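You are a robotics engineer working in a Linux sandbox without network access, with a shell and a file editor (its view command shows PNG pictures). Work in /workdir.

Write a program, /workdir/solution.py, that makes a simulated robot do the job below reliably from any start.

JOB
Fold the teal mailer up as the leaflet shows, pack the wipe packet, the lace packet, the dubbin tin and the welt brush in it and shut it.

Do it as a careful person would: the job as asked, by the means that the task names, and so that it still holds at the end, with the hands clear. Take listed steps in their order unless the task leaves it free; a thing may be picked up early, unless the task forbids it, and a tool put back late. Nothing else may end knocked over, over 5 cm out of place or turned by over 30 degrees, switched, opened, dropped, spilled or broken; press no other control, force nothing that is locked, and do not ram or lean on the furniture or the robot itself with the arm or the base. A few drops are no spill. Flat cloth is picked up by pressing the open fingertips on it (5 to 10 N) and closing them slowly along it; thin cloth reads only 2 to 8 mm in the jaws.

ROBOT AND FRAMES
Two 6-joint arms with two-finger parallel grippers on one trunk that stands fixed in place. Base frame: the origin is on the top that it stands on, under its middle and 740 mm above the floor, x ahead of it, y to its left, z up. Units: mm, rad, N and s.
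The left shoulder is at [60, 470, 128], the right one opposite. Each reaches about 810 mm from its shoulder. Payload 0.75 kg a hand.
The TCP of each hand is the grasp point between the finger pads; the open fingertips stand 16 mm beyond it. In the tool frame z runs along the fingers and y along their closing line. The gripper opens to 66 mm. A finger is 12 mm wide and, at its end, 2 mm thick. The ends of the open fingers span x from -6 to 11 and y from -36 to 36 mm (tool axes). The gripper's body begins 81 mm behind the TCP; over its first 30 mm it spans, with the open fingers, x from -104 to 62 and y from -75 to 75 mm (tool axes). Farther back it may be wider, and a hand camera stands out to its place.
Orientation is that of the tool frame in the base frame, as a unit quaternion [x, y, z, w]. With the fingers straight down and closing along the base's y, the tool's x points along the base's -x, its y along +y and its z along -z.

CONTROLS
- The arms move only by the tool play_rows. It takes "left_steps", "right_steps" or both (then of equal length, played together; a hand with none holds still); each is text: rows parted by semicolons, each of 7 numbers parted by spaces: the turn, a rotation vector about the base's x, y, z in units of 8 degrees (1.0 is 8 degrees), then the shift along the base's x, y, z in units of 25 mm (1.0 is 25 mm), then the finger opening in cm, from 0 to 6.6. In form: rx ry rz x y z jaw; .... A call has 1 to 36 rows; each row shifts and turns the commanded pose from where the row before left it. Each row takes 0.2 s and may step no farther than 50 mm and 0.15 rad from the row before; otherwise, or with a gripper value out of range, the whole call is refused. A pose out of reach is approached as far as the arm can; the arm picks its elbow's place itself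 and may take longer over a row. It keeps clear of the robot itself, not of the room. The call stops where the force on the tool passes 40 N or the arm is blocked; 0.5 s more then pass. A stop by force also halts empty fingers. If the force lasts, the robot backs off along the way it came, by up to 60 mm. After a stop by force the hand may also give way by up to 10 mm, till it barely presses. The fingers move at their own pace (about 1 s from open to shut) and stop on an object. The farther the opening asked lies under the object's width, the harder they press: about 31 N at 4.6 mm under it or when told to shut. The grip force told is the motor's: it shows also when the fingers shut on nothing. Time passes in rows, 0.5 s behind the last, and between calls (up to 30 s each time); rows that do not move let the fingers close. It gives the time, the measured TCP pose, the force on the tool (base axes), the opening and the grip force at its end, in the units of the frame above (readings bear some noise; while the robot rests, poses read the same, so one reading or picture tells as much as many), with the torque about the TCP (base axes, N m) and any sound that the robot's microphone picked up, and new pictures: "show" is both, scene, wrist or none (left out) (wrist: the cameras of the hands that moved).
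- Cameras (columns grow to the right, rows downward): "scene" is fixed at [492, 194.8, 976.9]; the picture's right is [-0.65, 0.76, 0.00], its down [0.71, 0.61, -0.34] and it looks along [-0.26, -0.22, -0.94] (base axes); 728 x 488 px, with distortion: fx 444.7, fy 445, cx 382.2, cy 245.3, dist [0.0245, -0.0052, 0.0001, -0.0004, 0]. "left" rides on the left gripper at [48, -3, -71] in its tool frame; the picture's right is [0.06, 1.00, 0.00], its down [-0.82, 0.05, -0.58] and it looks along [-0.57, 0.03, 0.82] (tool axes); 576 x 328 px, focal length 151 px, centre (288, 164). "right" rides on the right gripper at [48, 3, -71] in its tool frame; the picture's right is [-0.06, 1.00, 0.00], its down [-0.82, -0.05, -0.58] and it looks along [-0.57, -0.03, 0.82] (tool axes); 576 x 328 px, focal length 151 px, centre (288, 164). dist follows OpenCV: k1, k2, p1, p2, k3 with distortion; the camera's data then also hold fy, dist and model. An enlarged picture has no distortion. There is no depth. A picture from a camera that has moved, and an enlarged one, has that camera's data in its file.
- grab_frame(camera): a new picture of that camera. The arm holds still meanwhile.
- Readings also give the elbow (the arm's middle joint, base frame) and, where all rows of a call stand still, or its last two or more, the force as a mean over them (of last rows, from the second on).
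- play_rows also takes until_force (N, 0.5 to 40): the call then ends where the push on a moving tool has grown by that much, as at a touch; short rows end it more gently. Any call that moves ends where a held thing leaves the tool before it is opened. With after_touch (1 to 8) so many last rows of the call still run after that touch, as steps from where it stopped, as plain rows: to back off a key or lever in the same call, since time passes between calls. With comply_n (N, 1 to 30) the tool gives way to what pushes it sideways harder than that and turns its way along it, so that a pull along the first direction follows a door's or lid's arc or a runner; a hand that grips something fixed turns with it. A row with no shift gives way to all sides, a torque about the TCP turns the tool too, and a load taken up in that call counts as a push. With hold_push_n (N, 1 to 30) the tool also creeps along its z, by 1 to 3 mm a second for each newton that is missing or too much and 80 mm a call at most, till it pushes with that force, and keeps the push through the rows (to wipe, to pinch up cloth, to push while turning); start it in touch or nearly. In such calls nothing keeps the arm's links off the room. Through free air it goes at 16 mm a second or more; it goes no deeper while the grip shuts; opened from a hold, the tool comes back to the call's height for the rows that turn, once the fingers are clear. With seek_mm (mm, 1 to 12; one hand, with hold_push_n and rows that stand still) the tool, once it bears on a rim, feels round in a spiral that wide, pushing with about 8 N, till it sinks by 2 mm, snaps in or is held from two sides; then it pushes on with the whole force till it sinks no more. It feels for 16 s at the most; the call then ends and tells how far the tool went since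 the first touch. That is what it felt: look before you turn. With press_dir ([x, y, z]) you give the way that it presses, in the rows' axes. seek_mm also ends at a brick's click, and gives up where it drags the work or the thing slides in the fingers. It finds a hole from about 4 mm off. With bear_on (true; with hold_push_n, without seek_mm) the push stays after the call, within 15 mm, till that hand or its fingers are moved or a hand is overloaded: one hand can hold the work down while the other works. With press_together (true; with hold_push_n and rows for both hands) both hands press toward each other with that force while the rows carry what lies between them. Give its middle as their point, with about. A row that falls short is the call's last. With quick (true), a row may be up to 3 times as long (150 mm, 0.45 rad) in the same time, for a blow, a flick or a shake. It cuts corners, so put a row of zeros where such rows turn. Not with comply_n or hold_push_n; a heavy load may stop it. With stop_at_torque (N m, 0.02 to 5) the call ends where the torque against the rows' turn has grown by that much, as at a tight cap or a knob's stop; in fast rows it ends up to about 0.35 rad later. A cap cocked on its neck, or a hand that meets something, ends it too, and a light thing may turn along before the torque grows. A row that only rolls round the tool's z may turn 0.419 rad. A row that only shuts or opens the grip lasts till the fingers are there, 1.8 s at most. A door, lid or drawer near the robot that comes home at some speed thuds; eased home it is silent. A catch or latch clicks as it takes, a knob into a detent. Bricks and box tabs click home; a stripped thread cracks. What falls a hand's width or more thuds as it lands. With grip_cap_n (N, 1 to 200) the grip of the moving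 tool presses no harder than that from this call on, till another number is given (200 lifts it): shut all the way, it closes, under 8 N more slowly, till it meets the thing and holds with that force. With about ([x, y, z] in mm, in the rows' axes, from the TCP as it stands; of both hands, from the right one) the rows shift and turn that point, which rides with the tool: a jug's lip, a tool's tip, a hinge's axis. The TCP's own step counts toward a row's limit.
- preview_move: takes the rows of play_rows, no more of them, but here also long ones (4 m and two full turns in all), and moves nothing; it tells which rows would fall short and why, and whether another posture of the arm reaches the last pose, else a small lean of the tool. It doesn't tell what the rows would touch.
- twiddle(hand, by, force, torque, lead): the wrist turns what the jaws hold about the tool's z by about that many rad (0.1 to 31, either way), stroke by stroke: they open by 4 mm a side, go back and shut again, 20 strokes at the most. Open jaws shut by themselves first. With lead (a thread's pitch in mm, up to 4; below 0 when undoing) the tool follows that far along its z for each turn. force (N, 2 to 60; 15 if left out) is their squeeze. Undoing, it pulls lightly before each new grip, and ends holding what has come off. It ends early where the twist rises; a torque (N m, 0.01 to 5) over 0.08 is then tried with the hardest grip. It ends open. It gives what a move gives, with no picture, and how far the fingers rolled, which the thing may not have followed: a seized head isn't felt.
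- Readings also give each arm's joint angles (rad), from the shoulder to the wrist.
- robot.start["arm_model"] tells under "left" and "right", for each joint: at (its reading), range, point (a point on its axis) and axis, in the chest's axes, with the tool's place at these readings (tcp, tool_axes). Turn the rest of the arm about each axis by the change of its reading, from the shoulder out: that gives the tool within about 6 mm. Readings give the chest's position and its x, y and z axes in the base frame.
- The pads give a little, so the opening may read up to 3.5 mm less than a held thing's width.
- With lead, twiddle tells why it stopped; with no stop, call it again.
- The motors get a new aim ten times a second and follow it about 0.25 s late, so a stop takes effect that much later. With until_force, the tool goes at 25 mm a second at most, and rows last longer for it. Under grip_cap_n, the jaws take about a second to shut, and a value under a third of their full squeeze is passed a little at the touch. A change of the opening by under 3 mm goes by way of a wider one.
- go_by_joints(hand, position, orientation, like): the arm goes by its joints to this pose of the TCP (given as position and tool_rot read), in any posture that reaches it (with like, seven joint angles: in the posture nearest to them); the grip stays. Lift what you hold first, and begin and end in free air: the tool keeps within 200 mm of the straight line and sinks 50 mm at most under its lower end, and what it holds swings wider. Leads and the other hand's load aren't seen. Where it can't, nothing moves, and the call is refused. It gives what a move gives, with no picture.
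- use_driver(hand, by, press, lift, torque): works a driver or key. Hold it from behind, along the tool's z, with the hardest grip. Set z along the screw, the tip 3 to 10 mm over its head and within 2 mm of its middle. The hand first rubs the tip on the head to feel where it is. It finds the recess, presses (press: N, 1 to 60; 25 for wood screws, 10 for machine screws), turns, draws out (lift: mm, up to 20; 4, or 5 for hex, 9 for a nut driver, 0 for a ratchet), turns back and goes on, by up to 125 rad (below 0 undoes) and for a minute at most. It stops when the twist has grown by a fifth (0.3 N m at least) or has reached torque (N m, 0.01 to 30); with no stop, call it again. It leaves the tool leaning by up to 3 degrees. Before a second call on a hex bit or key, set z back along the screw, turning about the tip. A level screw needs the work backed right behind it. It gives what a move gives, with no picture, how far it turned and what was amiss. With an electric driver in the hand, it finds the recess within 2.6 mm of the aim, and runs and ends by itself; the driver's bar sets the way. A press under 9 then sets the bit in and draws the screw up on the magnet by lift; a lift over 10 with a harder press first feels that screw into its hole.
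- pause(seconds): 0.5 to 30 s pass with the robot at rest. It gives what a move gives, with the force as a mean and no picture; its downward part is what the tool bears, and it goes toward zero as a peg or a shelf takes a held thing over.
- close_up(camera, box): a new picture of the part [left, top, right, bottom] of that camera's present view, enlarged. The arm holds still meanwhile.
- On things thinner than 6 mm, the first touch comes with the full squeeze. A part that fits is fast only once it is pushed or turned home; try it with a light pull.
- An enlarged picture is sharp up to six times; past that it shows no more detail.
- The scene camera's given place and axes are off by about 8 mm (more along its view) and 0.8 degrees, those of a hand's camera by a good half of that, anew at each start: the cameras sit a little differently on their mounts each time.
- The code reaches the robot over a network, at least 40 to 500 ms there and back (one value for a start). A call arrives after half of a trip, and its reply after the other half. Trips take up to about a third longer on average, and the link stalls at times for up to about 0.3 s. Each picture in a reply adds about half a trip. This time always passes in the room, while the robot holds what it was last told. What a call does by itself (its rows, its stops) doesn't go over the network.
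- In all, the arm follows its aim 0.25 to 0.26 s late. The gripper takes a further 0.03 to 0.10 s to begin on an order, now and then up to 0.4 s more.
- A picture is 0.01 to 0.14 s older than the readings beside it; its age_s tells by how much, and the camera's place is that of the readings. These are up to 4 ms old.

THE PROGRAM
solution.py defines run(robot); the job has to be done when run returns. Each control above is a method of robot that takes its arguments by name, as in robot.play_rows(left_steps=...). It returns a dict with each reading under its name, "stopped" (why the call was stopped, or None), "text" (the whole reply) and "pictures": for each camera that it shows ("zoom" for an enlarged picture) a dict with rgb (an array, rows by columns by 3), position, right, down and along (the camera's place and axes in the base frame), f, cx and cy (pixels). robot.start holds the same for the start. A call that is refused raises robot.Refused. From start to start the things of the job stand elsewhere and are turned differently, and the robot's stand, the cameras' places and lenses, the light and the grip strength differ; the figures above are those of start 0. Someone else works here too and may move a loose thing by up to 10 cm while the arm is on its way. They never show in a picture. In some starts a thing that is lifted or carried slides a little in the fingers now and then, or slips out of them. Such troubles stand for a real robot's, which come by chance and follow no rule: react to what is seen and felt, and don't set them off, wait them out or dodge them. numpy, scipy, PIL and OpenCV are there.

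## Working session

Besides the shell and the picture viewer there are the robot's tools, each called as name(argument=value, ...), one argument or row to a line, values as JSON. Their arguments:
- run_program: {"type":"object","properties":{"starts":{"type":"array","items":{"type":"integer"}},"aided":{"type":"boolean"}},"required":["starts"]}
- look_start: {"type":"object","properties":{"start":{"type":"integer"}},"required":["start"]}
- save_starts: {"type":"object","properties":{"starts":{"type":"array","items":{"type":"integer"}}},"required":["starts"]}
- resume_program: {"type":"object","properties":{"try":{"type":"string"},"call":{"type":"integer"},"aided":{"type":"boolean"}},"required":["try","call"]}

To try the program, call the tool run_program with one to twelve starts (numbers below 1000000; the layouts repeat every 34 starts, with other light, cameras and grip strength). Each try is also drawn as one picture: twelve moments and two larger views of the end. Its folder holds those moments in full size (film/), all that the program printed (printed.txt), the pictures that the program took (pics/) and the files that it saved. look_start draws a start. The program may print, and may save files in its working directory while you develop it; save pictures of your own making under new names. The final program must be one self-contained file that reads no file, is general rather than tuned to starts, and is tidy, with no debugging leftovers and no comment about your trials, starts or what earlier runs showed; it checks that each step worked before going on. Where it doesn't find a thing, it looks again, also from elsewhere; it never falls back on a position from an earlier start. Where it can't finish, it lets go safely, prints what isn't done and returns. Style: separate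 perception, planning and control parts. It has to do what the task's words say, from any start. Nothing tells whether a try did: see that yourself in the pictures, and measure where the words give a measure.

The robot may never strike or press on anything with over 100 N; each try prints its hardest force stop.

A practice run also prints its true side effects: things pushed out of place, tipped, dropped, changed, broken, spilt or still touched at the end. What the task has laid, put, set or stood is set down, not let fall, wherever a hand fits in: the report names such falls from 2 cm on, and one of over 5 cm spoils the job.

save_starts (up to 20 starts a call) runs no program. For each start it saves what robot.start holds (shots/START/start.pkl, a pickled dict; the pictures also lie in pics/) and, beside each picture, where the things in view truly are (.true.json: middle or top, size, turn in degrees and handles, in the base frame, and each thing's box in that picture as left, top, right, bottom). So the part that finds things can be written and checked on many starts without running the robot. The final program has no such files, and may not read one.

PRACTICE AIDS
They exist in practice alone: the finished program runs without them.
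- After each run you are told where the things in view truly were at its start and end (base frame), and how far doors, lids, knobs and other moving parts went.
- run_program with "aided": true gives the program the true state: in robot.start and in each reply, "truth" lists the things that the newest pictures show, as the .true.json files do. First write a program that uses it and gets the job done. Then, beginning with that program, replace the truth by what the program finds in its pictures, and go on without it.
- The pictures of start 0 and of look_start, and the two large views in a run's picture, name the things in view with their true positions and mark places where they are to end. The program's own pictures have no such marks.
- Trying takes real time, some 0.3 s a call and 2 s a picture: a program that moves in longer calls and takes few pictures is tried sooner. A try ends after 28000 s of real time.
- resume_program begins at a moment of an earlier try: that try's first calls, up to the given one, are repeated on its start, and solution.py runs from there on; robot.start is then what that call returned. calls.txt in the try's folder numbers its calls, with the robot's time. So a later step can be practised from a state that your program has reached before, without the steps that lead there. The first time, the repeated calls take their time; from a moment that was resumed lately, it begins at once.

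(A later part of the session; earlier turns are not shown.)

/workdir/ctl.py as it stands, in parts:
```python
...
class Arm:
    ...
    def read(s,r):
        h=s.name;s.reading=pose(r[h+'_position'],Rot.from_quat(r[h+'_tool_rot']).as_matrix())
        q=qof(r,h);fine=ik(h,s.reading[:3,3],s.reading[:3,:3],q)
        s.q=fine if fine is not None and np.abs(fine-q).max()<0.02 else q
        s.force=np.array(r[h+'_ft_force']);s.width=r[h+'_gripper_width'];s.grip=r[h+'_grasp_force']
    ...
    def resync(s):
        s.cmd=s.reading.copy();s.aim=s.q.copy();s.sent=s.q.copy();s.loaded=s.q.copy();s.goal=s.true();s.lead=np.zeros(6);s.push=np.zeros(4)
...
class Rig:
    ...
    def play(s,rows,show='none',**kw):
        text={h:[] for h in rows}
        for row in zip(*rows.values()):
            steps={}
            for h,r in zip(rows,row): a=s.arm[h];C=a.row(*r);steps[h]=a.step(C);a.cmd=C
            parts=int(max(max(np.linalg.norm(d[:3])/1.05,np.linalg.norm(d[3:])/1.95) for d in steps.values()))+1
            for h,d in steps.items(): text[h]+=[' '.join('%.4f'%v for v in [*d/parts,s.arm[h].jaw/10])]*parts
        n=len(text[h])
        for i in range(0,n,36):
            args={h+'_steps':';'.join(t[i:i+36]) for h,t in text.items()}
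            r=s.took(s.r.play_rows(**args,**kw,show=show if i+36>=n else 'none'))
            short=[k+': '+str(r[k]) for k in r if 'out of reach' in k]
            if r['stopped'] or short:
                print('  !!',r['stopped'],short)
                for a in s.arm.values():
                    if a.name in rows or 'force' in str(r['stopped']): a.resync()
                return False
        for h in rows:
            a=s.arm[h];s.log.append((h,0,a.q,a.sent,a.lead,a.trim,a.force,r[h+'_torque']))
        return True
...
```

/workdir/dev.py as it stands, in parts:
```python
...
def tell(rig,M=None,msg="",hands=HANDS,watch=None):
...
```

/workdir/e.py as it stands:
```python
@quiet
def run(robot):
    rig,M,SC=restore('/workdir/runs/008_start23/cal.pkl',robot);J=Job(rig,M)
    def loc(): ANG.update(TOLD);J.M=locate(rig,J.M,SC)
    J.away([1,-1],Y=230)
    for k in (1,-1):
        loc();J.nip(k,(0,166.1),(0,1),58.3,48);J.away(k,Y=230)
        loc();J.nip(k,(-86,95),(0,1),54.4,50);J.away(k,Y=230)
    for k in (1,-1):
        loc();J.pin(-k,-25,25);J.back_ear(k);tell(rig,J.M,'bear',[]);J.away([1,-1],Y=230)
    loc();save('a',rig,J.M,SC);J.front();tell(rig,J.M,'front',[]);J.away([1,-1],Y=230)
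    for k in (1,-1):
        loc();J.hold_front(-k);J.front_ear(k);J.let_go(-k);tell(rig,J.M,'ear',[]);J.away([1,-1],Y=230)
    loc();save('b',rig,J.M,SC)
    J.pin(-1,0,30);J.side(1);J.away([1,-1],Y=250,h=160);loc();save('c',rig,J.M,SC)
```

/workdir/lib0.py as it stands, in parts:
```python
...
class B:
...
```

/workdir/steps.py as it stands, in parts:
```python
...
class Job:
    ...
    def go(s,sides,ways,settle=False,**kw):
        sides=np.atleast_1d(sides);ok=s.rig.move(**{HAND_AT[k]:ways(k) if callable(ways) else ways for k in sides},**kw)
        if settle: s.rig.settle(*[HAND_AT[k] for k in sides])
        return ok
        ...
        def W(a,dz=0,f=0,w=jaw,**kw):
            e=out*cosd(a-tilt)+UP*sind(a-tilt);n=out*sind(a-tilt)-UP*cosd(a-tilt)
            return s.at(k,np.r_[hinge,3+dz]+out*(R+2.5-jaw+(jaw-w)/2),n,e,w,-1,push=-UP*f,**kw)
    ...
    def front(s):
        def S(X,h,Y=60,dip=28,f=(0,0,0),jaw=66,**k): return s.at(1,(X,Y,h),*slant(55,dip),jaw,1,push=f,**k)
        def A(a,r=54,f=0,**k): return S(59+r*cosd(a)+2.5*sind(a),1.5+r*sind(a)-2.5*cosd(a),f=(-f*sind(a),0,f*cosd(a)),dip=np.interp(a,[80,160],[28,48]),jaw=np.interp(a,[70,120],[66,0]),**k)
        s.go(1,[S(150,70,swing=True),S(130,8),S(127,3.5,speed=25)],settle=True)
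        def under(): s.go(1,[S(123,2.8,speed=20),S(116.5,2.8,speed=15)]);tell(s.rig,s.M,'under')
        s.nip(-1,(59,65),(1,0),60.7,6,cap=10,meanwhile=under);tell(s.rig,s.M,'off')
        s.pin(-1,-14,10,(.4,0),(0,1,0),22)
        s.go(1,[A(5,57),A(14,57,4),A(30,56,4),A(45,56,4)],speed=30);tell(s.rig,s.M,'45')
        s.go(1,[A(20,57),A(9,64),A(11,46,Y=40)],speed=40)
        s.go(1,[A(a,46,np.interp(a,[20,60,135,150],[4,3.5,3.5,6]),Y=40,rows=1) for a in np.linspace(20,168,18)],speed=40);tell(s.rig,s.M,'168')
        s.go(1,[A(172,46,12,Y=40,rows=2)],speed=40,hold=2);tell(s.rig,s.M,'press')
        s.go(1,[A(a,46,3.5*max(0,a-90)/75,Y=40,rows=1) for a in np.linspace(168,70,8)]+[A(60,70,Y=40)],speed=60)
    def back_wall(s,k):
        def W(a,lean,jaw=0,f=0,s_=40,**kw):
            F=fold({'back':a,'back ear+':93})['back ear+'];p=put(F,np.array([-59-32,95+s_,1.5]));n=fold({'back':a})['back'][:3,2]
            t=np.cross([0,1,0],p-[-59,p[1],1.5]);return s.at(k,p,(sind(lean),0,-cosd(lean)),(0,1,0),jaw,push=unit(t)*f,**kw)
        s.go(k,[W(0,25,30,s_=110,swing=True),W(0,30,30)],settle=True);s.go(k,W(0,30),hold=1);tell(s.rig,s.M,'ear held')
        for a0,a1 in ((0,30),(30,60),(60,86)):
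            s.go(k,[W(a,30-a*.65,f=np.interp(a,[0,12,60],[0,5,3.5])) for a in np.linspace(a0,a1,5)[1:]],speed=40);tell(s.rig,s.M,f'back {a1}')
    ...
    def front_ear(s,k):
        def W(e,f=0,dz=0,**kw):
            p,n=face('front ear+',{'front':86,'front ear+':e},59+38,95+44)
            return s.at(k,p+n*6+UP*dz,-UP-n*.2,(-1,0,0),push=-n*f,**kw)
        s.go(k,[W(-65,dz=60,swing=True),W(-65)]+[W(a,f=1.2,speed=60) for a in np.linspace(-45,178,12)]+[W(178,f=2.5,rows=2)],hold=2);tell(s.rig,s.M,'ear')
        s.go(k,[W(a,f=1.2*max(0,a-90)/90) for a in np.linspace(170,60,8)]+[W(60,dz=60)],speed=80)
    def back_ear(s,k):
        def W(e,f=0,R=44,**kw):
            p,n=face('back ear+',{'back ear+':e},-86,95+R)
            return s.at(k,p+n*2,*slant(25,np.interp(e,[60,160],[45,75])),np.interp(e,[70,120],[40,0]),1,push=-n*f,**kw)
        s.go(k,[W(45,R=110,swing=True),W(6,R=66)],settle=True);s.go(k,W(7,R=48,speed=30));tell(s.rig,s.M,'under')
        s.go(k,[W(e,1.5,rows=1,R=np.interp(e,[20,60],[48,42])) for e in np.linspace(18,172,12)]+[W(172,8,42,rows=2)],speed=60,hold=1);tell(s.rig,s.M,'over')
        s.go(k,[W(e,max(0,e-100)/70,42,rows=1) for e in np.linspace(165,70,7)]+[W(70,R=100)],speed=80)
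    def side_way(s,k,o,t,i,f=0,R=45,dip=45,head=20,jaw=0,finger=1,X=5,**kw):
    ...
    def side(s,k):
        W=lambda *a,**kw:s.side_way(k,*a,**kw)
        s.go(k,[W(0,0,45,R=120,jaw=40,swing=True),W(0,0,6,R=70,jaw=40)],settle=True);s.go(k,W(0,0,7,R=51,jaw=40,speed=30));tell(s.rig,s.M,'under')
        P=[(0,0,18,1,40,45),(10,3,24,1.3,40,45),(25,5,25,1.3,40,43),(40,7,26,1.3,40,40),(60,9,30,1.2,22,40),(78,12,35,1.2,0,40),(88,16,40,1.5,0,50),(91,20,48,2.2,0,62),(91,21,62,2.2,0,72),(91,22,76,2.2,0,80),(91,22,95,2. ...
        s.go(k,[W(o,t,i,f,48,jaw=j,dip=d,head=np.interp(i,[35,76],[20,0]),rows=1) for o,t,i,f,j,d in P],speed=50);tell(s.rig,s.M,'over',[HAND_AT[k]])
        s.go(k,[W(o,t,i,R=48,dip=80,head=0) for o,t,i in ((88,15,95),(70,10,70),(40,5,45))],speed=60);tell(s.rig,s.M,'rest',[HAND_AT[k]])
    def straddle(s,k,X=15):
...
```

resume_program(
  try="008_start23",
  call=9,
  aided=true,
)

```text
start 23: the program ran to its end; ended at 353 s after 123 calls; force stops 0; side effects: none; picture: runs/026_start23/film.png
truly, at the start (base frame, mm): teal mailer middle [228.0, 7.0, 2.0], turned 88.0 degrees; wipe packet middle [173.0, 325.0, 9.0], turned 32.0 degrees; teal mailer inside top [224.0, 7.0, 3.0], turned 88.0 degrees; lace packet middle [69.0, 249.0, 9.0], turned -11.0 degrees; dubbin tin middle [171.0, -372.0, 9.0], turned -29.0 degrees; welt brush middle [247.0, -301.0, 10.0], turned 85.0 degrees; teal mailer left front ear middle [313.0, -117.0, 2.0], turned to -0.0 degrees (shut 90.0, open 0.0); teal mailer right front ear middle [320.0, 125.0, 2.0], turned to -0.0 degrees (shut 90.0, open 0.0); teal mailer left inner wall middle [222.0, -190.0, 2.0], turned to 0.0 degrees (shut 90.0, open 0.0); teal mailer front wall middle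 [317.0, 4.0, 2.0], turned to 0.0 degrees (shut 90.0, open 0.0); teal mailer left wall top middle [223.0, -156.0, 2.0], turned to 0.0 degrees (shut 90.0, open 0.0); teal mailer left outer wall middle [224.0, -122.0, 2.0], turned to -0.0 degrees (shut 90.0, open 0.0); teal mailer right outer wall middle [232.0, 135.0, 2.0], turned to -0.0 degrees (shut 90.0, open 0.0); teal mailer right wall top middle [233.0, 169.0, 2.0], turned to 0.0 degrees (shut 90.0, open 0.0); teal mailer right inner wall middle [234.0, 203.0, 2.0], turned to 0.0 degrees (shut 90.0, open 0.0); teal mailer right back ear middle [143.0, 130.0, 2.0], turned to 0.0 degrees (shut 90.0, open 0.0)
truly, at the end (base frame, mm): teal mailer middle [212.0, -57.0, 2.0], turned 86.0 degrees; wipe packet middle [173.0, 325.0, 9.0], turned 32.0 degrees; teal mailer inside top [208.0, -57.0, 3.0], turned 86.0 degrees; lace packet middle [69.0, 249.0, 9.0], turned -11.0 degrees; dubbin tin middle [171.0, -372.0, 9.0], turned -29.0 degrees; welt brush middle [247.0, -303.0, 10.0], turned 86.0 degrees; teal mailer right inner wall middle [224.0, 129.0, 40.0], turned to 20.1 degrees (shut 90.0, open 0.0); teal mailer left inner wall middle [200.0, -251.0, 18.0], turned to 20.5 degrees (shut 90.0, open 0.0); teal mailer left wall top middle [202.0, -220.0, 5.0], turned to 0.9 degrees (shut 90.0, open 0.0); teal mailer left outer wall middle [204.0, -186.0, 4.0], turned to 2.5 degrees (shut 90.0, open 0.0); teal mailer left front ear middle [292.0, -184.0, 3.0], turned to 1.2 degrees (shut 90.0, open 0.0); teal mailer right wall top middle [222.0, 102.0, 21.0], turned to 0.3 degrees (shut 90.0, open 0.0); teal mailer left back ear middle [117.0, -167.0, 19.0], turned to 39.8 degrees (shut 90.0, open 0.0); teal mailer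 right outer wall middle [220.0, 70.0, 11.0], turned to 17.5 degrees (shut 90.0, open 0.0); teal mailer front wall middle [301.0, -63.0, 2.0], turned to 0.0 degrees (shut 90.0, open 0.0); teal mailer right front ear middle [308.0, 58.0, 2.0], turned to 0.2 degrees (shut 90.0, open 0.0)
truly, parts that move: teal mailer left front ear turns from 90 (shut) to 0 (open) degrees: -0 at the start, -0 to 1.2 on the way, 1.2 at the end; teal mailer right front ear turns from 90 (shut) to 0 (open) degrees: -0 at the start, -0 to 0.2 on the way, 0.2 at the end; teal mailer left inner wall turns from 90 (shut) to 0 (open) degrees: 0 at the start, 0 to 47.6 on the way, 20.5 at the end; teal mailer front wall turns from 90 (shut) to 0 (open) degrees: 0 at the start, 0 to 0 on the way, 0 at the end; teal mailer left wall top turns from 90 (shut) to 0 (open) degrees: 0 at the start, -0.2 to 1.8 on the way, 0.9 at the end; teal mailer left outer wall turns from 90 (shut) to 0 (open) degrees: -0 at the start, -0.2 to 2.5 on the way, 2.5 at the end; teal mailer right outer wall turns from 90 (shut) to 0 (open) degrees: -0 at the start, -0.2 to 17.5 on the way, 17.5 at the end; teal mailer right wall top turns from 90 (shut) to 0 (open) degrees: 0 at the start, -0.1 to 4.2 on the way, 0.3 at the end
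```

```bash
cd /workdir && ./lg
```

```text
runs/026_start23
  at (227.5 5.5) -1.8 402
rolled #10 l(-1 184 25) e(-1 -2 -0) F(-0 2 24) w60 | (228 7 2) 88 0 inner+=46 top+=4
  at (227.0 2.4) -2.0 408
rolled #20 l(-85 114 23) e(1 1 -1) F(0 11 25) w52 | (227 5 2) 88 0 bear+=50 inner+=20 top+=-0
  at (227.0 -0.1) -1.7 419
rolled #31 r(-1 -186 24) e(-1 0 -1) F(-1 -7 23) w58 | (227 -1 2) 88 0 inner-=48 top-=2
  at (226.6 0.5) -1.7 429
rolled #43 r(-87 -113 23) e(-1 -0 -1) F(-1 -10 27) w53 | (227 0 2) 88 0 bear-=51 inner-=20 top-=-0
  at (226.8 2.1) -1.9 443
under #54 l(-92 130 17) e(1 0 -1) F(-1 3 2) w40 r(-27 -26 3) e(-2 -1 -2) F(2 7 24) w50 | (227 3 2) 88 0 bear+=22 bear-=22
  !! stopped in row 12 (left hand): the held thing left the tool; the commanded pose is now the measured one []
over #55 l(-89 61 25) e(0 0 0) F(1 -3 -1) w0 r(-27 -26 3) e(-2 -1 -2) F(-0 -2 5) w50 | (227 3 2) 88 0 bear+=147
bear #56 | (227 3 2) 88 0 bear+=79
  at (226.6 1.8) -1.9 428
under #65 l(-28 32 3) e(-3 6 -1) F(2 -5 16) w50 r(-95 -127 30) e(-2 4 11) F(-1 -5 2) w40 | (227 3 2) 88 0 bear-=24
over #66 l(-28 32 3) e(-3 6 -1) F(2 -4 16) w50 r(-102 -45 18) e(-14 8 7) F(1 1 -0) w0 | (227 3 2) 88 0 bear-=41
bear #67 | (227 4 2) 88 0 
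  at (225.3 5.6) -1.9 424
SAVED a at call 69 t 197.5
rolled #82 r(92 -62 14) e(3 4 9) F(4 5 -2) w53 | (226 6 2) 88 0 
under #83 l(108 52 31) e(5 1 -2) F(7 -3 0) w66 r(92 -62 15) e(2 4 9) F(3 5 0) w53 | (221 6 2) 89 0 
off #85 l(105 50 31) e(1 -1 -2) F(4 -3 -1) w66 r(99 -50 103) e(10 16 29) F(0 1 -1) w65 | (218 6 2) 89 0 
45 #87 l(76 41 71) e(-11 -10 1) F(5 -4 -2) w66 r(-25 -5 5) e(-8 6 1) F(1 0 0) w49 | (217 6 2) 89 0 
168 #89 l(12 43 6) e(-2 3 -8) F(1 -1 0) w0 r(-25 -5 5) e(-8 5 0) F(-0 1 4) w50 | (217 6 2) 89 0 
press #90 l(12 45 3) e(-1 5 -8) F(4 -1 14) w0 r(-25 -5 5) e(-8 5 0) F(0 1 4) w50 | (217 6 2) 89 0 
front #91 | (217 6 2) 89 0 
  at (216.3 4.5) -1.0 421
ear #98 l(67 54 50) e(14 2 10) F(-3 4 -1) w0 r(62 -36 52) e(-0 8 10) F(-0 -1 1) w0 | (217 5 2) 89 0 
ear #101 | (217 5 2) 89 0 
  at (216.3 4.4) -1.0 431
ear #108 l(57 55 31) e(-5 9 -10) F(-1 0 0) w0 r(73 -33 71) e(20 17 31) F(-2 -3 0) w0 | (217 5 2) 89 0 
ear #111 | (217 5 2) 89 0 
  at (216.3 4.4) -1.0 431
SAVED b at call 113 t 319.3
under #119 l(-1 202 19) e(-0 -2 0) F(-3 1 1) w40 r(-2 -29 7) e(-2 1 2) F(-0 -0 1) w50 | (217 5 2) 89 0 
over #120 l(5 56 31) e(-0 -3 -5) F(1 -4 -1) w0 | (212 -57 2) 86 0 fear-=1 outer+=18 outer-=2
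rest #121 l(7 143 94) e(1 -9 0) F(2 -4 0) w0 | (212 -57 2) 86 0 
  at (213.9 -2.3) -1.7 31
SAVED c at call 123 t 351.7
```

```bash
cd /workdir
python3 - <<'EOF'
s=open('/workdir/ctl.py').read()
s=s.replace("if a.name in rows or 'force' in str(r['stopped']): a.resync()","if a.name in rows or r['stopped']: a.resync()")
open('/workdir/ctl.py','w').write(s)
s=open('/workdir/steps.py').read()
s=s.replace("np.interp(e,[70,120],[40,0]),1","22,1").replace("1.5,rows=1,R=","1.5,R=").replace("/70,42,rows=1)","/70,42)")
s=s.replace("dip=np.interp(a,[80,160],[28,48]),jaw=np.interp(a,[70,120],[66,0]),**k)","**k)\n        def B(a,r=46,f=0,**k): return A(a,r,f,Y=45,dip=np.interp(a,[60,160],[42,55]),jaw=22,**k)")
a=s.index("        s.go(1,[A(20,57),A(9,64)");b=s.index("    def back_wall")
s=s[:a]+'''        s.go(1,[A(20,57),A(9,68),B(8,68,rows=3),B(8,50)],speed=40)
        s.go(1,[B(a,np.interp(a,[20,50],[50,46]),np.interp(a,[20,60,135,150],[3.5,3.5,3.5,6])) for a in np.linspace(20,168,16)],speed=40);tell(s.rig,s.M,'168')
        s.go(1,[B(172,46,14,rows=2)],speed=40,hold=2);tell(s.rig,s.M,'press')
        s.go(1,[B(a,46,3.5*max(0,a-90)/75) for a in np.linspace(168,70,8)]+[B(60,70)],speed=60)
'''+s[b:]
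s=s.replace("jaw=40,swing","jaw=22,swing").replace("jaw=40)],settle","jaw=22)],settle").replace("R=51,jaw=40","R=51,jaw=22").replace("jaw=j,dip=d","jaw=22,dip=d").replace("[20,0]),rows=1)","[20,0]))").replace("R=48,dip=80,head=0) for o,t,i in ((88","R=48,jaw=22,dip=80,head=0) for o,t,i in ((88")
open('/workdir/steps.py','w').write(s)
EOF
sed -i 's/J.pin(-1,0,30)/J.pin(-1,0,50)/' e.py; ./mk runs/008_start23/cal.pkl | cut -c1-40 | tail -19 | paste - -
```

```text
over t=74 gap 17 low 31 44 mast 97 l q4<	bear t=77 gap 19 low 57 44 mast 98 l q4<
under t=91 gap 124 low 44 22 mast 128 l 	over t=96 gap 20 low 44 31 mast 96 l q4<
bear t=99 gap 23 low 44 57 mast 96 l q4<	rolled t=117 gap 23 low 8 48 mast 135 l 
under t=118 gap 28 low 7 50 mast 235 l q	off t=122 gap 29 low 7 50 mast 235 l q4<
45 t=130 gap 62 low 7 41 mast 110 l q4<1	168 t=139 gap 3 low 14 41 mast 110 l q4<
press t=141 gap 4 low 39 41 mast 110 l q	front t=144 gap 4 low 42 41 mast 110 l q
ear t=165 gap 20 low 78 67 mast 110 l q4	ear t=171 gap 26 low 83 79 mast 177 l q4
ear t=191 gap 19 low 79 78 mast 169 l q4	ear t=197 gap 25 low 79 83 mast 168 l q4
under t=211 gap 96 low 22 44 mast 158 l 	over t=219 gap 21 low 31 44 mast 158 l q
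rest t=222 gap 25 low 91 44 mast 158 l q	
```

```bash
cd /workdir && sed -i 's/s.pin(-1,-14,10,(.4,0),(0,1,0),22)/s.pin(-1,-15,20,(.35,-.2),(0,1,0),22)/; s/\[60,160\],\[42,55\]/[60,160],[42,48]/' steps.py; ./mk runs/008_start23/cal.pkl | cut -c1-40 | grep -E '^(45|168|press|front)'
```

```text
45 t=130 gap 64 low 7 34 mast 118 l q4<1
168 t=139 gap 30 low 14 34 mast 118 l q4
press t=141 gap 30 low 33 34 mast 118 l 
front t=144 gap 30 low 36 34 mast 118 l 
```

resume_program(
  try="008_start23",
  call=9,
  aided=true,
)

```text
start 23: the program ran to its end; ended at 362 s after 124 calls; force stops 1, the hardest at 40 N; side effects: none; picture: runs/027_start23/film.png
truly, at the start (base frame, mm): teal mailer middle [228.0, 7.0, 2.0], turned 88.0 degrees; wipe packet middle [173.0, 325.0, 9.0], turned 32.0 degrees; teal mailer inside top [224.0, 7.0, 3.0], turned 88.0 degrees; lace packet middle [69.0, 249.0, 9.0], turned -11.0 degrees; dubbin tin middle [171.0, -372.0, 9.0], turned -29.0 degrees; welt brush middle [247.0, -301.0, 10.0], turned 85.0 degrees; teal mailer left front ear middle [313.0, -117.0, 2.0], turned to -0.0 degrees (shut 90.0, open 0.0); teal mailer right front ear middle [320.0, 125.0, 2.0], turned to -0.0 degrees (shut 90.0, open 0.0); teal mailer left inner wall middle [222.0, -190.0, 2.0], turned to 0.0 degrees (shut 90.0, open 0.0); teal mailer front wall middle [317.0, 4.0, 2.0], turned to 0.0 degrees (shut 90.0, open 0.0); teal mailer left wall top middle [223.0, -156.0, 2.0], turned to 0.0 degrees (shut 90.0, open 0.0); teal mailer left outer wall middle [224.0, -122.0, 2.0], turned to -0.0 degrees (shut 90.0, open 0.0); teal mailer right outer wall middle [232.0, 135.0, 2.0], turned to -0.0 degrees (shut 90.0, open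 0.0); teal mailer right wall top middle [233.0, 169.0, 2.0], turned to 0.0 degrees (shut 90.0, open 0.0); teal mailer right inner wall middle [234.0, 203.0, 2.0], turned to 0.0 degrees (shut 90.0, open 0.0); teal mailer right back ear middle [143.0, 130.0, 2.0], turned to 0.0 degrees (shut 90.0, open 0.0)
truly, at the end (base frame, mm): teal mailer middle [214.0, 0.0, 2.0], turned 85.0 degrees; wipe packet middle [173.0, 325.0, 9.0], turned 32.0 degrees; teal mailer inside top [210.0, 0.0, 3.0], turned 85.0 degrees; lace packet middle [69.0, 249.0, 9.0], turned -11.0 degrees; dubbin tin middle [171.0, -372.0, 9.0], turned -29.0 degrees; welt brush middle [247.0, -301.0, 10.0], turned 85.0 degrees; teal mailer right inner wall middle [228.0, 154.0, 71.0], turned to 49.0 degrees (shut 90.0, open 0.0); teal mailer right wall top middle [228.0, 150.0, 38.0], turned to 4.3 degrees (shut 90.0, open 0.0); teal mailer left inner wall middle [195.0, -194.0, 12.0], turned to 20.0 degrees (shut 90.0, open 0.0); teal mailer left wall top middle [198.0, -163.0, 2.0], turned to -0.2 degrees (shut 90.0, open 0.0); teal mailer left front ear middle [240.0, -105.0, 33.0], turned to 75.3 degrees (shut 90.0, open 0.0); teal mailer right outer wall middle [225.0, 123.0, 19.0], turned to 34.7 degrees (shut 90.0, open 0.0); teal mailer left outer wall middle [201.0, -129.0, 2.0], turned to 0.1 degrees (shut 90.0, open 0.0); teal mailer right front ear middle [258.0, 91.0, 33.0], turned to 88.4 degrees (shut 90.0, open 0.0); teal mailer left back ear middle [115.0, -109.0, 14.0], turned to 29.6 degrees (shut 90.0, open 0.0); teal mailer right back ear middle [135.0, 107.0, 27.0], turned to 80.9 degrees (shut 90.0, open 0.0)
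truly, parts that move: teal mailer left front ear turns from 90 (shut) to 0 (open) degrees: -0 at the start, -75.8 to 172 on the way, 75.3 at the end; teal mailer right front ear turns from 90 (shut) to 0 (open) degrees: -0 at the start, -74.1 to 172 on the way, 88.4 at the end; teal mailer left inner wall turns from 90 (shut) to 0 (open) degrees: 0 at the start, 0 to 47.9 on the way, 20 at the end; teal mailer front wall turns from 90 (shut) to 0 (open) degrees: 0 at the start, 0 to 160.7 on the way, 85.2 at the end; teal mailer left wall top turns from 90 (shut) to 0 (open) degrees: 0 at the start, -0.2 to 1.6 on the way, -0.2 at the end; teal mailer left outer wall turns from 90 (shut) to 0 (open) degrees: -0 at the start, -0.2 to 0.5 on the way, 0.1 at the end; teal mailer right outer wall turns from 90 (shut) to 0 (open) degrees: -0 at the start, -0.2 to 86.4 on the way, 34.7 at the end; teal mailer right wall top turns from 90 (shut) to 0 (open) degrees: 0 at the start, -0.3 to 16.1 on the way, 4.3 at the end
```

```bash
cd /workdir && ./lg | tail -n +10
```

```text
  at (226.4 4.1) -2.1 443
under #54 l(-88 135 11) e(1 -1 -2) F(-0 2 2) w22 r(-26 -26 3) e(-1 -1 -2) F(1 6 22) w50 | (227 4 2) 88 0 bear+=18 bear-=22
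over #55 l(-92 46 11) e(-1 2 -3) F(-0 3 14) w22 r(-26 -26 3) e(-1 -1 -2) F(2 7 24) w50 | (227 4 2) 88 0 bear+=172
bear #56 | (227 4 2) 88 0 bear+=81
  at (224.7 -1.9) -2.2 446
  !! stopped in row 4 (left hand): the force on the tool passed its limit at 40 N (the readings are from after the stop); the commanded pose is now the measured one []
under #65 l(-25 28 3) e(0 0 0) F(-0 3 5) w50 r(-91 -151 9) e(0 0 0) F(0 3 -1) w22 | (225 1 2) 87 0 
over #66 l(-24 28 4) e(1 -0 0) F(-0 1 1) w50 r(-91 -46 11) e(-0 -3 -3) F(0 1 2) w22 | (226 14 2) 83 0 bear-=30
bear #67 | (226 14 2) 83 0 
  at (225.7 13.2) -6.8 420
SAVED a at call 69 t 199.1
rolled #82 r(88 -67 5) e(-2 -2 -0) F(2 2 15) w62 | (226 14 2) 83 0 front=6
under #83 l(106 51 33) e(2 0 0) F(8 -5 -5) w66 r(88 -66 5) e(-2 -1 -0) F(1 4 16) w62 | (224 13 2) 84 0 
off #85 l(104 51 34) e(1 -0 1) F(7 -3 -3) w66 r(92 -64 72) e(2 1 -2) F(1 0 -2) w65 | (220 13 3) 84 1 front=2
45 #87 l(86 49 72) e(-1 -1 2) F(9 -3 -5) w66 r(-16 -20 10) e(-1 -1 5) F(2 5 31) w48 | (219 13 2) 85 0 front=46
168 #89 l(12 44 38) e(4 4 16) F(2 1 23) w20 r(-16 -21 10) e(-1 -1 4) F(2 5 32) w48 | (219 13 2) 85 0 front=144 fear+=-17 fear-=-17
press #90 l(5 44 26) e(-2 4 8) F(5 -4 22) w20 r(-16 -21 10) e(-1 -1 4) F(2 5 31) w48 | (219 13 2) 85 0 front=161 fear+=-74 fear-=-76
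front #91 | (219 13 2) 85 0 front=86 fear+=-37 fear-=-38
  at (214.7 4.7) -6.1 361
ear #98 l(55 48 48) e(2 -2 8) F(-5 2 2) w0 r(64 -45 45) e(2 -0 4) F(2 4 16) w3 | (216 4 2) 84 0 fear+=172
ear #101 | (216 4 2) 85 0 fear+=84
  at (215.3 3.4) -5.4 369
ear #108 l(62 43 48) e(0 -1 7) F(4 -3 16) w2 r(53 -48 47) e(-0 3 7) F(-5 -4 1) w0 | (215 5 2) 85 0 fear-=172
ear #111 | (215 5 2) 85 0 fear-=95
  at (214.6 3.6) -5.3 358
SAVED b at call 113 t 327.3
under #120 l(3 209 12) e(1 0 -1) F(-2 2 0) w22 r(-1 -53 3) e(-1 -3 -2) F(0 4 20) w50 | (215 4 2) 85 0 fear-=68 inner+=18
over #121 l(7 47 36) e(3 -1 -1) F(2 -6 1) w22 | (215 4 2) 85 0 fear+=89 fear-=70 inner+=120 outer+=86 top+=16
rest #122 l(6 137 93) e(1 -5 -2) F(3 -3 1) w22 | (215 4 2) 85 0 inner+=50 outer+=33 top+=5
  at (213.4 -1.3) -5.7 374
SAVED c at call 124 t 361.1
```

```bash
cd /workdir
python3 - <<'EOF'
s=open('/workdir/steps.py').read()
s=s.replace("W(6,R=66)],settle=True);s.go(k,W(7,R=48,speed=30))","W(9,R=66)],settle=True);s.go(k,W(11,R=46,speed=30))").replace("[20,60],[48,42]","[20,60],[46,42]")
s=s.replace("s.go(k,[W(e,max(0,e-100)/70,42) for e in np.linspace(165,70,7)]+[W(70,R=100)],speed=80)","s.go(k,[W(e,f,R) for e,f,R in ((168,1,42),(145,.5,44),(120,0,52),(105,0,66),(100,0,100))],speed=80)")
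s=s.replace("W(0,0,6,R=70,jaw=22)],settle=True);s.go(k,W(0,0,7,R=51","W(0,0,8,R=70,jaw=22)],settle=True);s.go(k,W(0,0,10,R=50")
s=s.replace("(91,21,62,2.2,0,72),(91,22,76,2.2,0,80),(91,22,95,2.2,0,80),(91,22,115,2.2,0,80)","(91,21,62,2.2,0,68),(91,22,76,2.2,0,72),(91,22,95,2.2,0,76),(91,22,115,2.2,0,78)")
s=s.replace("[W(o,t,i,R=48,jaw=22,dip=80,head=0) for o,t,i in ((88,15,95),(70,10,70),(40,5,45))]","[W(o,t,i,R=R,jaw=22,dip=75,head=0) for o,t,i,R in ((88,18,98,48),(78,12,80,50),(62,8,68,58),(52,5,60,75),(45,5,50,95))]")
s=s.replace("[B(a,46,3.5*max(0,a-90)/75) for a in np.linspace(168,70,8)]+[B(60,70)]","[B(a,r,f) for a,r,f in ((165,46,3),(140,46,2),(115,50,1),(98,58,0),(90,75,0),(85,95,0))]")
s=s.replace("[W(a,f=1.2*max(0,a-90)/90) for a in np.linspace(170,60,8)]+[W(60,dz=60)]","[W(a,f=1.2*max(0,a-90)/90) for a in np.linspace(170,80,7)]+[W(80,dz=60)]")
s=s.replace("W(178,f=2.5,rows=2)","W(178,f=3.5,rows=2)").replace("W(172,8,42,rows=2)","W(172,10,42,rows=2)")
open('/workdir/steps.py','w').write(s)
EOF
sed -i 's/J.pin(-1,0,50)/J.pin(-1,-10,36,(0,-.3))/' e.py; ./mk runs/008_start23/cal.pkl | cut -c1-30 | tail -3
```

```text
under t=210 gap 88 low 24 45 m
over t=218 gap 13 low 31 45 ma
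rest t=221 gap 19 low 86 45 ma
```

resume_program(
  try="008_start23",
  call=9,
  aided=true,
)

```text
start 23: the program ran to its end; ended at 362 s after 124 calls; force stops 0; side effects: none; picture: runs/028_start23/film.png
truly, at the start (base frame, mm): teal mailer middle [228.0, 7.0, 2.0], turned 88.0 degrees; wipe packet middle [173.0, 325.0, 9.0], turned 32.0 degrees; teal mailer inside top [224.0, 7.0, 3.0], turned 88.0 degrees; lace packet middle [69.0, 249.0, 9.0], turned -11.0 degrees; dubbin tin middle [171.0, -372.0, 9.0], turned -29.0 degrees; welt brush middle [247.0, -301.0, 10.0], turned 85.0 degrees; teal mailer left front ear middle [313.0, -117.0, 2.0], turned to -0.0 degrees (shut 90.0, open 0.0); teal mailer right front ear middle [320.0, 125.0, 2.0], turned to -0.0 degrees (shut 90.0, open 0.0); teal mailer left inner wall middle [222.0, -190.0, 2.0], turned to 0.0 degrees (shut 90.0, open 0.0); teal mailer front wall middle [317.0, 4.0, 2.0], turned to 0.0 degrees (shut 90.0, open 0.0); teal mailer left wall top middle [223.0, -156.0, 2.0], turned to 0.0 degrees (shut 90.0, open 0.0); teal mailer left outer wall middle [224.0, -122.0, 2.0], turned to -0.0 degrees (shut 90.0, open 0.0); teal mailer right outer wall middle [232.0, 135.0, 2.0], turned to -0.0 degrees (shut 90.0, open 0.0); teal mailer right wall top middle [233.0, 169.0, 2.0], turned to 0.0 degrees (shut 90.0, open 0.0); teal mailer right inner wall middle [234.0, 203.0, 2.0], turned to 0.0 degrees (shut 90.0, open 0.0); teal mailer right back ear middle [143.0, 130.0, 2.0], turned to 0.0 degrees (shut 90.0, open 0.0)
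truly, at the end (base frame, mm): teal mailer middle [210.0, -12.0, 2.0], turned 89.0 degrees; wipe packet middle [173.0, 325.0, 9.0], turned 32.0 degrees; teal mailer inside top [206.0, -12.0, 3.0], turned 89.0 degrees; lace packet middle [69.0, 249.0, 9.0], turned -11.0 degrees; dubbin tin middle [171.0, -372.0, 9.0], turned -29.0 degrees; welt brush middle [247.0, -301.0, 10.0], turned 85.0 degrees; teal mailer right inner wall middle [213.0, 119.0, 79.0], turned to 67.0 degrees (shut 90.0, open 0.0); teal mailer right wall top middle [213.0, 130.0, 49.0], turned to 1.3 degrees (shut 90.0, open 0.0); teal mailer left inner wall middle [207.0, -206.0, 12.0], turned to 20.3 degrees (shut 90.0, open 0.0); teal mailer left wall top middle [207.0, -175.0, 2.0], turned to -0.1 degrees (shut 90.0, open 0.0); teal mailer right outer wall middle [213.0, 107.0, 24.0], turned to 47.5 degrees (shut 90.0, open 0.0); teal mailer left outer wall middle [208.0, -141.0, 2.0], turned to 0.0 degrees (shut 90.0, open 0.0); teal mailer left front ear middle [296.0, -135.0, 2.0], turned to 0.1 degrees (shut 90.0, open 0.0); teal mailer right front ear middle [301.0, 107.0, 2.0], turned to 0.3 degrees (shut 90.0, open 0.0); teal mailer left back ear middle [120.0, -104.0, 28.0], turned to 92.8 degrees (shut 90.0, open 0.0); teal mailer right back ear middle [124.0, 83.0, 28.0], turned to 92.6 degrees (shut 90.0, open 0.0)
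truly, parts that move: teal mailer left front ear turns from 90 (shut) to 0 (open) degrees: -0 at the start, -0 to 0.1 on the way, 0.1 at the end; teal mailer right front ear turns from 90 (shut) to 0 (open) degrees: -0 at the start, -0 to 0.3 on the way, 0.3 at the end; teal mailer left inner wall turns from 90 (shut) to 0 (open) degrees: 0 at the start, 0 to 48 on the way, 20.3 at the end; teal mailer front wall turns from 90 (shut) to 0 (open) degrees: 0 at the start, 0 to 6.1 on the way, 0.1 at the end; teal mailer left wall top turns from 90 (shut) to 0 (open) degrees: 0 at the start, -0.2 to 1.3 on the way, -0.1 at the end; teal mailer left outer wall turns from 90 (shut) to 0 (open) degrees: -0 at the start, -0.2 to 0.3 on the way, 0 at the end; teal mailer right outer wall turns from 90 (shut) to 0 (open) degrees: -0 at the start, -0.2 to 68.5 on the way, 47.5 at the end; teal mailer right wall top turns from 90 (shut) to 0 (open) degrees: 0 at the start, -0.1 to 9.3 on the way, 1.3 at the end
```

```bash
cd /workdir && ./lg | tail -n +10
```

```text
  at (226.7 1.3) -2.4 451
under #57 l(-89 133 16) e(1 -0 0) F(-1 2 1) w22 r(-26 -26 3) e(-1 -1 -2) F(1 7 24) w50 | (227 2 2) 88 0 bear+=22 bear-=22
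over #58 l(-92 46 11) e(-1 3 -3) F(1 2 13) w22 r(-26 -27 3) e(-1 -1 -2) F(1 7 23) w50 | (227 2 2) 88 0 bear+=172
bear #59 | (227 2 2) 88 0 bear+=93
  at (224.7 -4.3) -2.5 413
under #65 l(-26 27 3) e(-1 1 -2) F(2 -4 24) w50 r(-88 -133 15) e(1 0 0) F(-1 -3 2) w22 | (225 -3 2) 88 0 bear-=21
over #66 l(-26 27 3) e(-1 2 -2) F(2 -4 24) w50 r(-92 -47 11) e(-1 -3 -3) F(1 -0 9) w22 | (225 -3 2) 88 0 bear-=172
bear #67 | (225 -3 2) 88 0 bear-=93
  at (222.6 2.3) -2.4 389
SAVED a at call 69 t 199.1
rolled #82 r(88 -65 5) e(-2 -0 -0) F(2 5 15) w63 | (223 3 2) 88 0 front=6
under #83 l(110 53 31) e(6 3 -2) F(8 -5 -2) w66 r(83 -65 5) e(-7 0 -1) F(-2 1 16) w53 | (221 2 2) 89 0 front=0
off #85 l(104 51 31) e(0 -0 -2) F(4 -3 -1) w66 r(90 -65 72) e(0 0 -1) F(1 1 -2) w66 | (216 0 2) 90 0 
45 #87 l(75 42 72) e(-12 -9 2) F(6 -3 -2) w66 r(-17 -22 10) e(-2 -2 5) F(1 3 38) w48 | (216 1 2) 90 0 
168 #89 l(2 42 15) e(-5 2 -7) F(1 -1 2) w22 r(-17 -22 10) e(-2 -2 5) F(1 3 37) w48 | (215 1 2) 90 0 
press #90 l(2 44 10) e(-5 4 -8) F(2 -0 16) w21 r(-17 -22 10) e(-2 -2 5) F(2 3 37) w48 | (215 1 2) 90 0 
front #91 | (215 1 2) 90 0 
  at (211.3 -7.9) -1.1 372
ear #98 l(72 58 42) e(19 7 2) F(-1 4 -0) w0 r(58 -58 24) e(-4 -12 -17) F(-1 0 1) w0 | (212 -7 2) 89 0 
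ear #101 | (212 -7 2) 89 0 
  at (211.2 -7.8) -1.1 372
ear #108 l(57 56 23) e(-5 10 -18) F(0 0 1) w0 r(71 -58 43) e(18 -6 3) F(-2 -2 2) w0 | (212 -7 2) 89 0 
ear #111 | (212 -7 2) 89 0 
  at (211.2 -7.8) -1.1 370
SAVED b at call 113 t 327.3
under #120 l(2 208 15) e(-0 -0 0) F(-2 2 1) w21 r(-12 -38 3) e(-2 -2 -2) F(1 4 24) w50 | (212 -7 2) 89 0 
over #121 l(8 52 36) e(3 3 -2) F(0 -1 2) w22 | (212 -7 2) 89 0 inner+=128 outer+=68 top+=9
rest #122 l(6 121 146) e(1 -1 -1) F(2 -4 0) w22 | (212 -7 2) 89 0 inner+=67 outer+=49 top+=1
  at (209.9 -13.0) -1.3 377
SAVED c at call 124 t 361.4
```

```bash
cd /workdir && ls && cat mk lg && wc -l *.py
```

```text
build.py
ctl.py
dev.py
e.py
kin.py
lg
lib0.py
mk
model.py
pics
runs
shots
solution.py
start0
steps.py
tools
view
#!/bin/sh
cd /workdir && python3 build.py kin.py model.py ctl.py steps.py dev.py e.py && [ -n "$1" ] && python3 tools/dry.py $1
#!/bin/sh
cd /workdir; d=$(ls -d runs/* | tail -1); echo $d; cat $d/log.txt
    2 build.py
  162 ctl.py
   50 dev.py
   15 e.py
   37 kin.py
   50 lib0.py
  133 model.py
  500 solution.py
   98 steps.py
 1047 total
```

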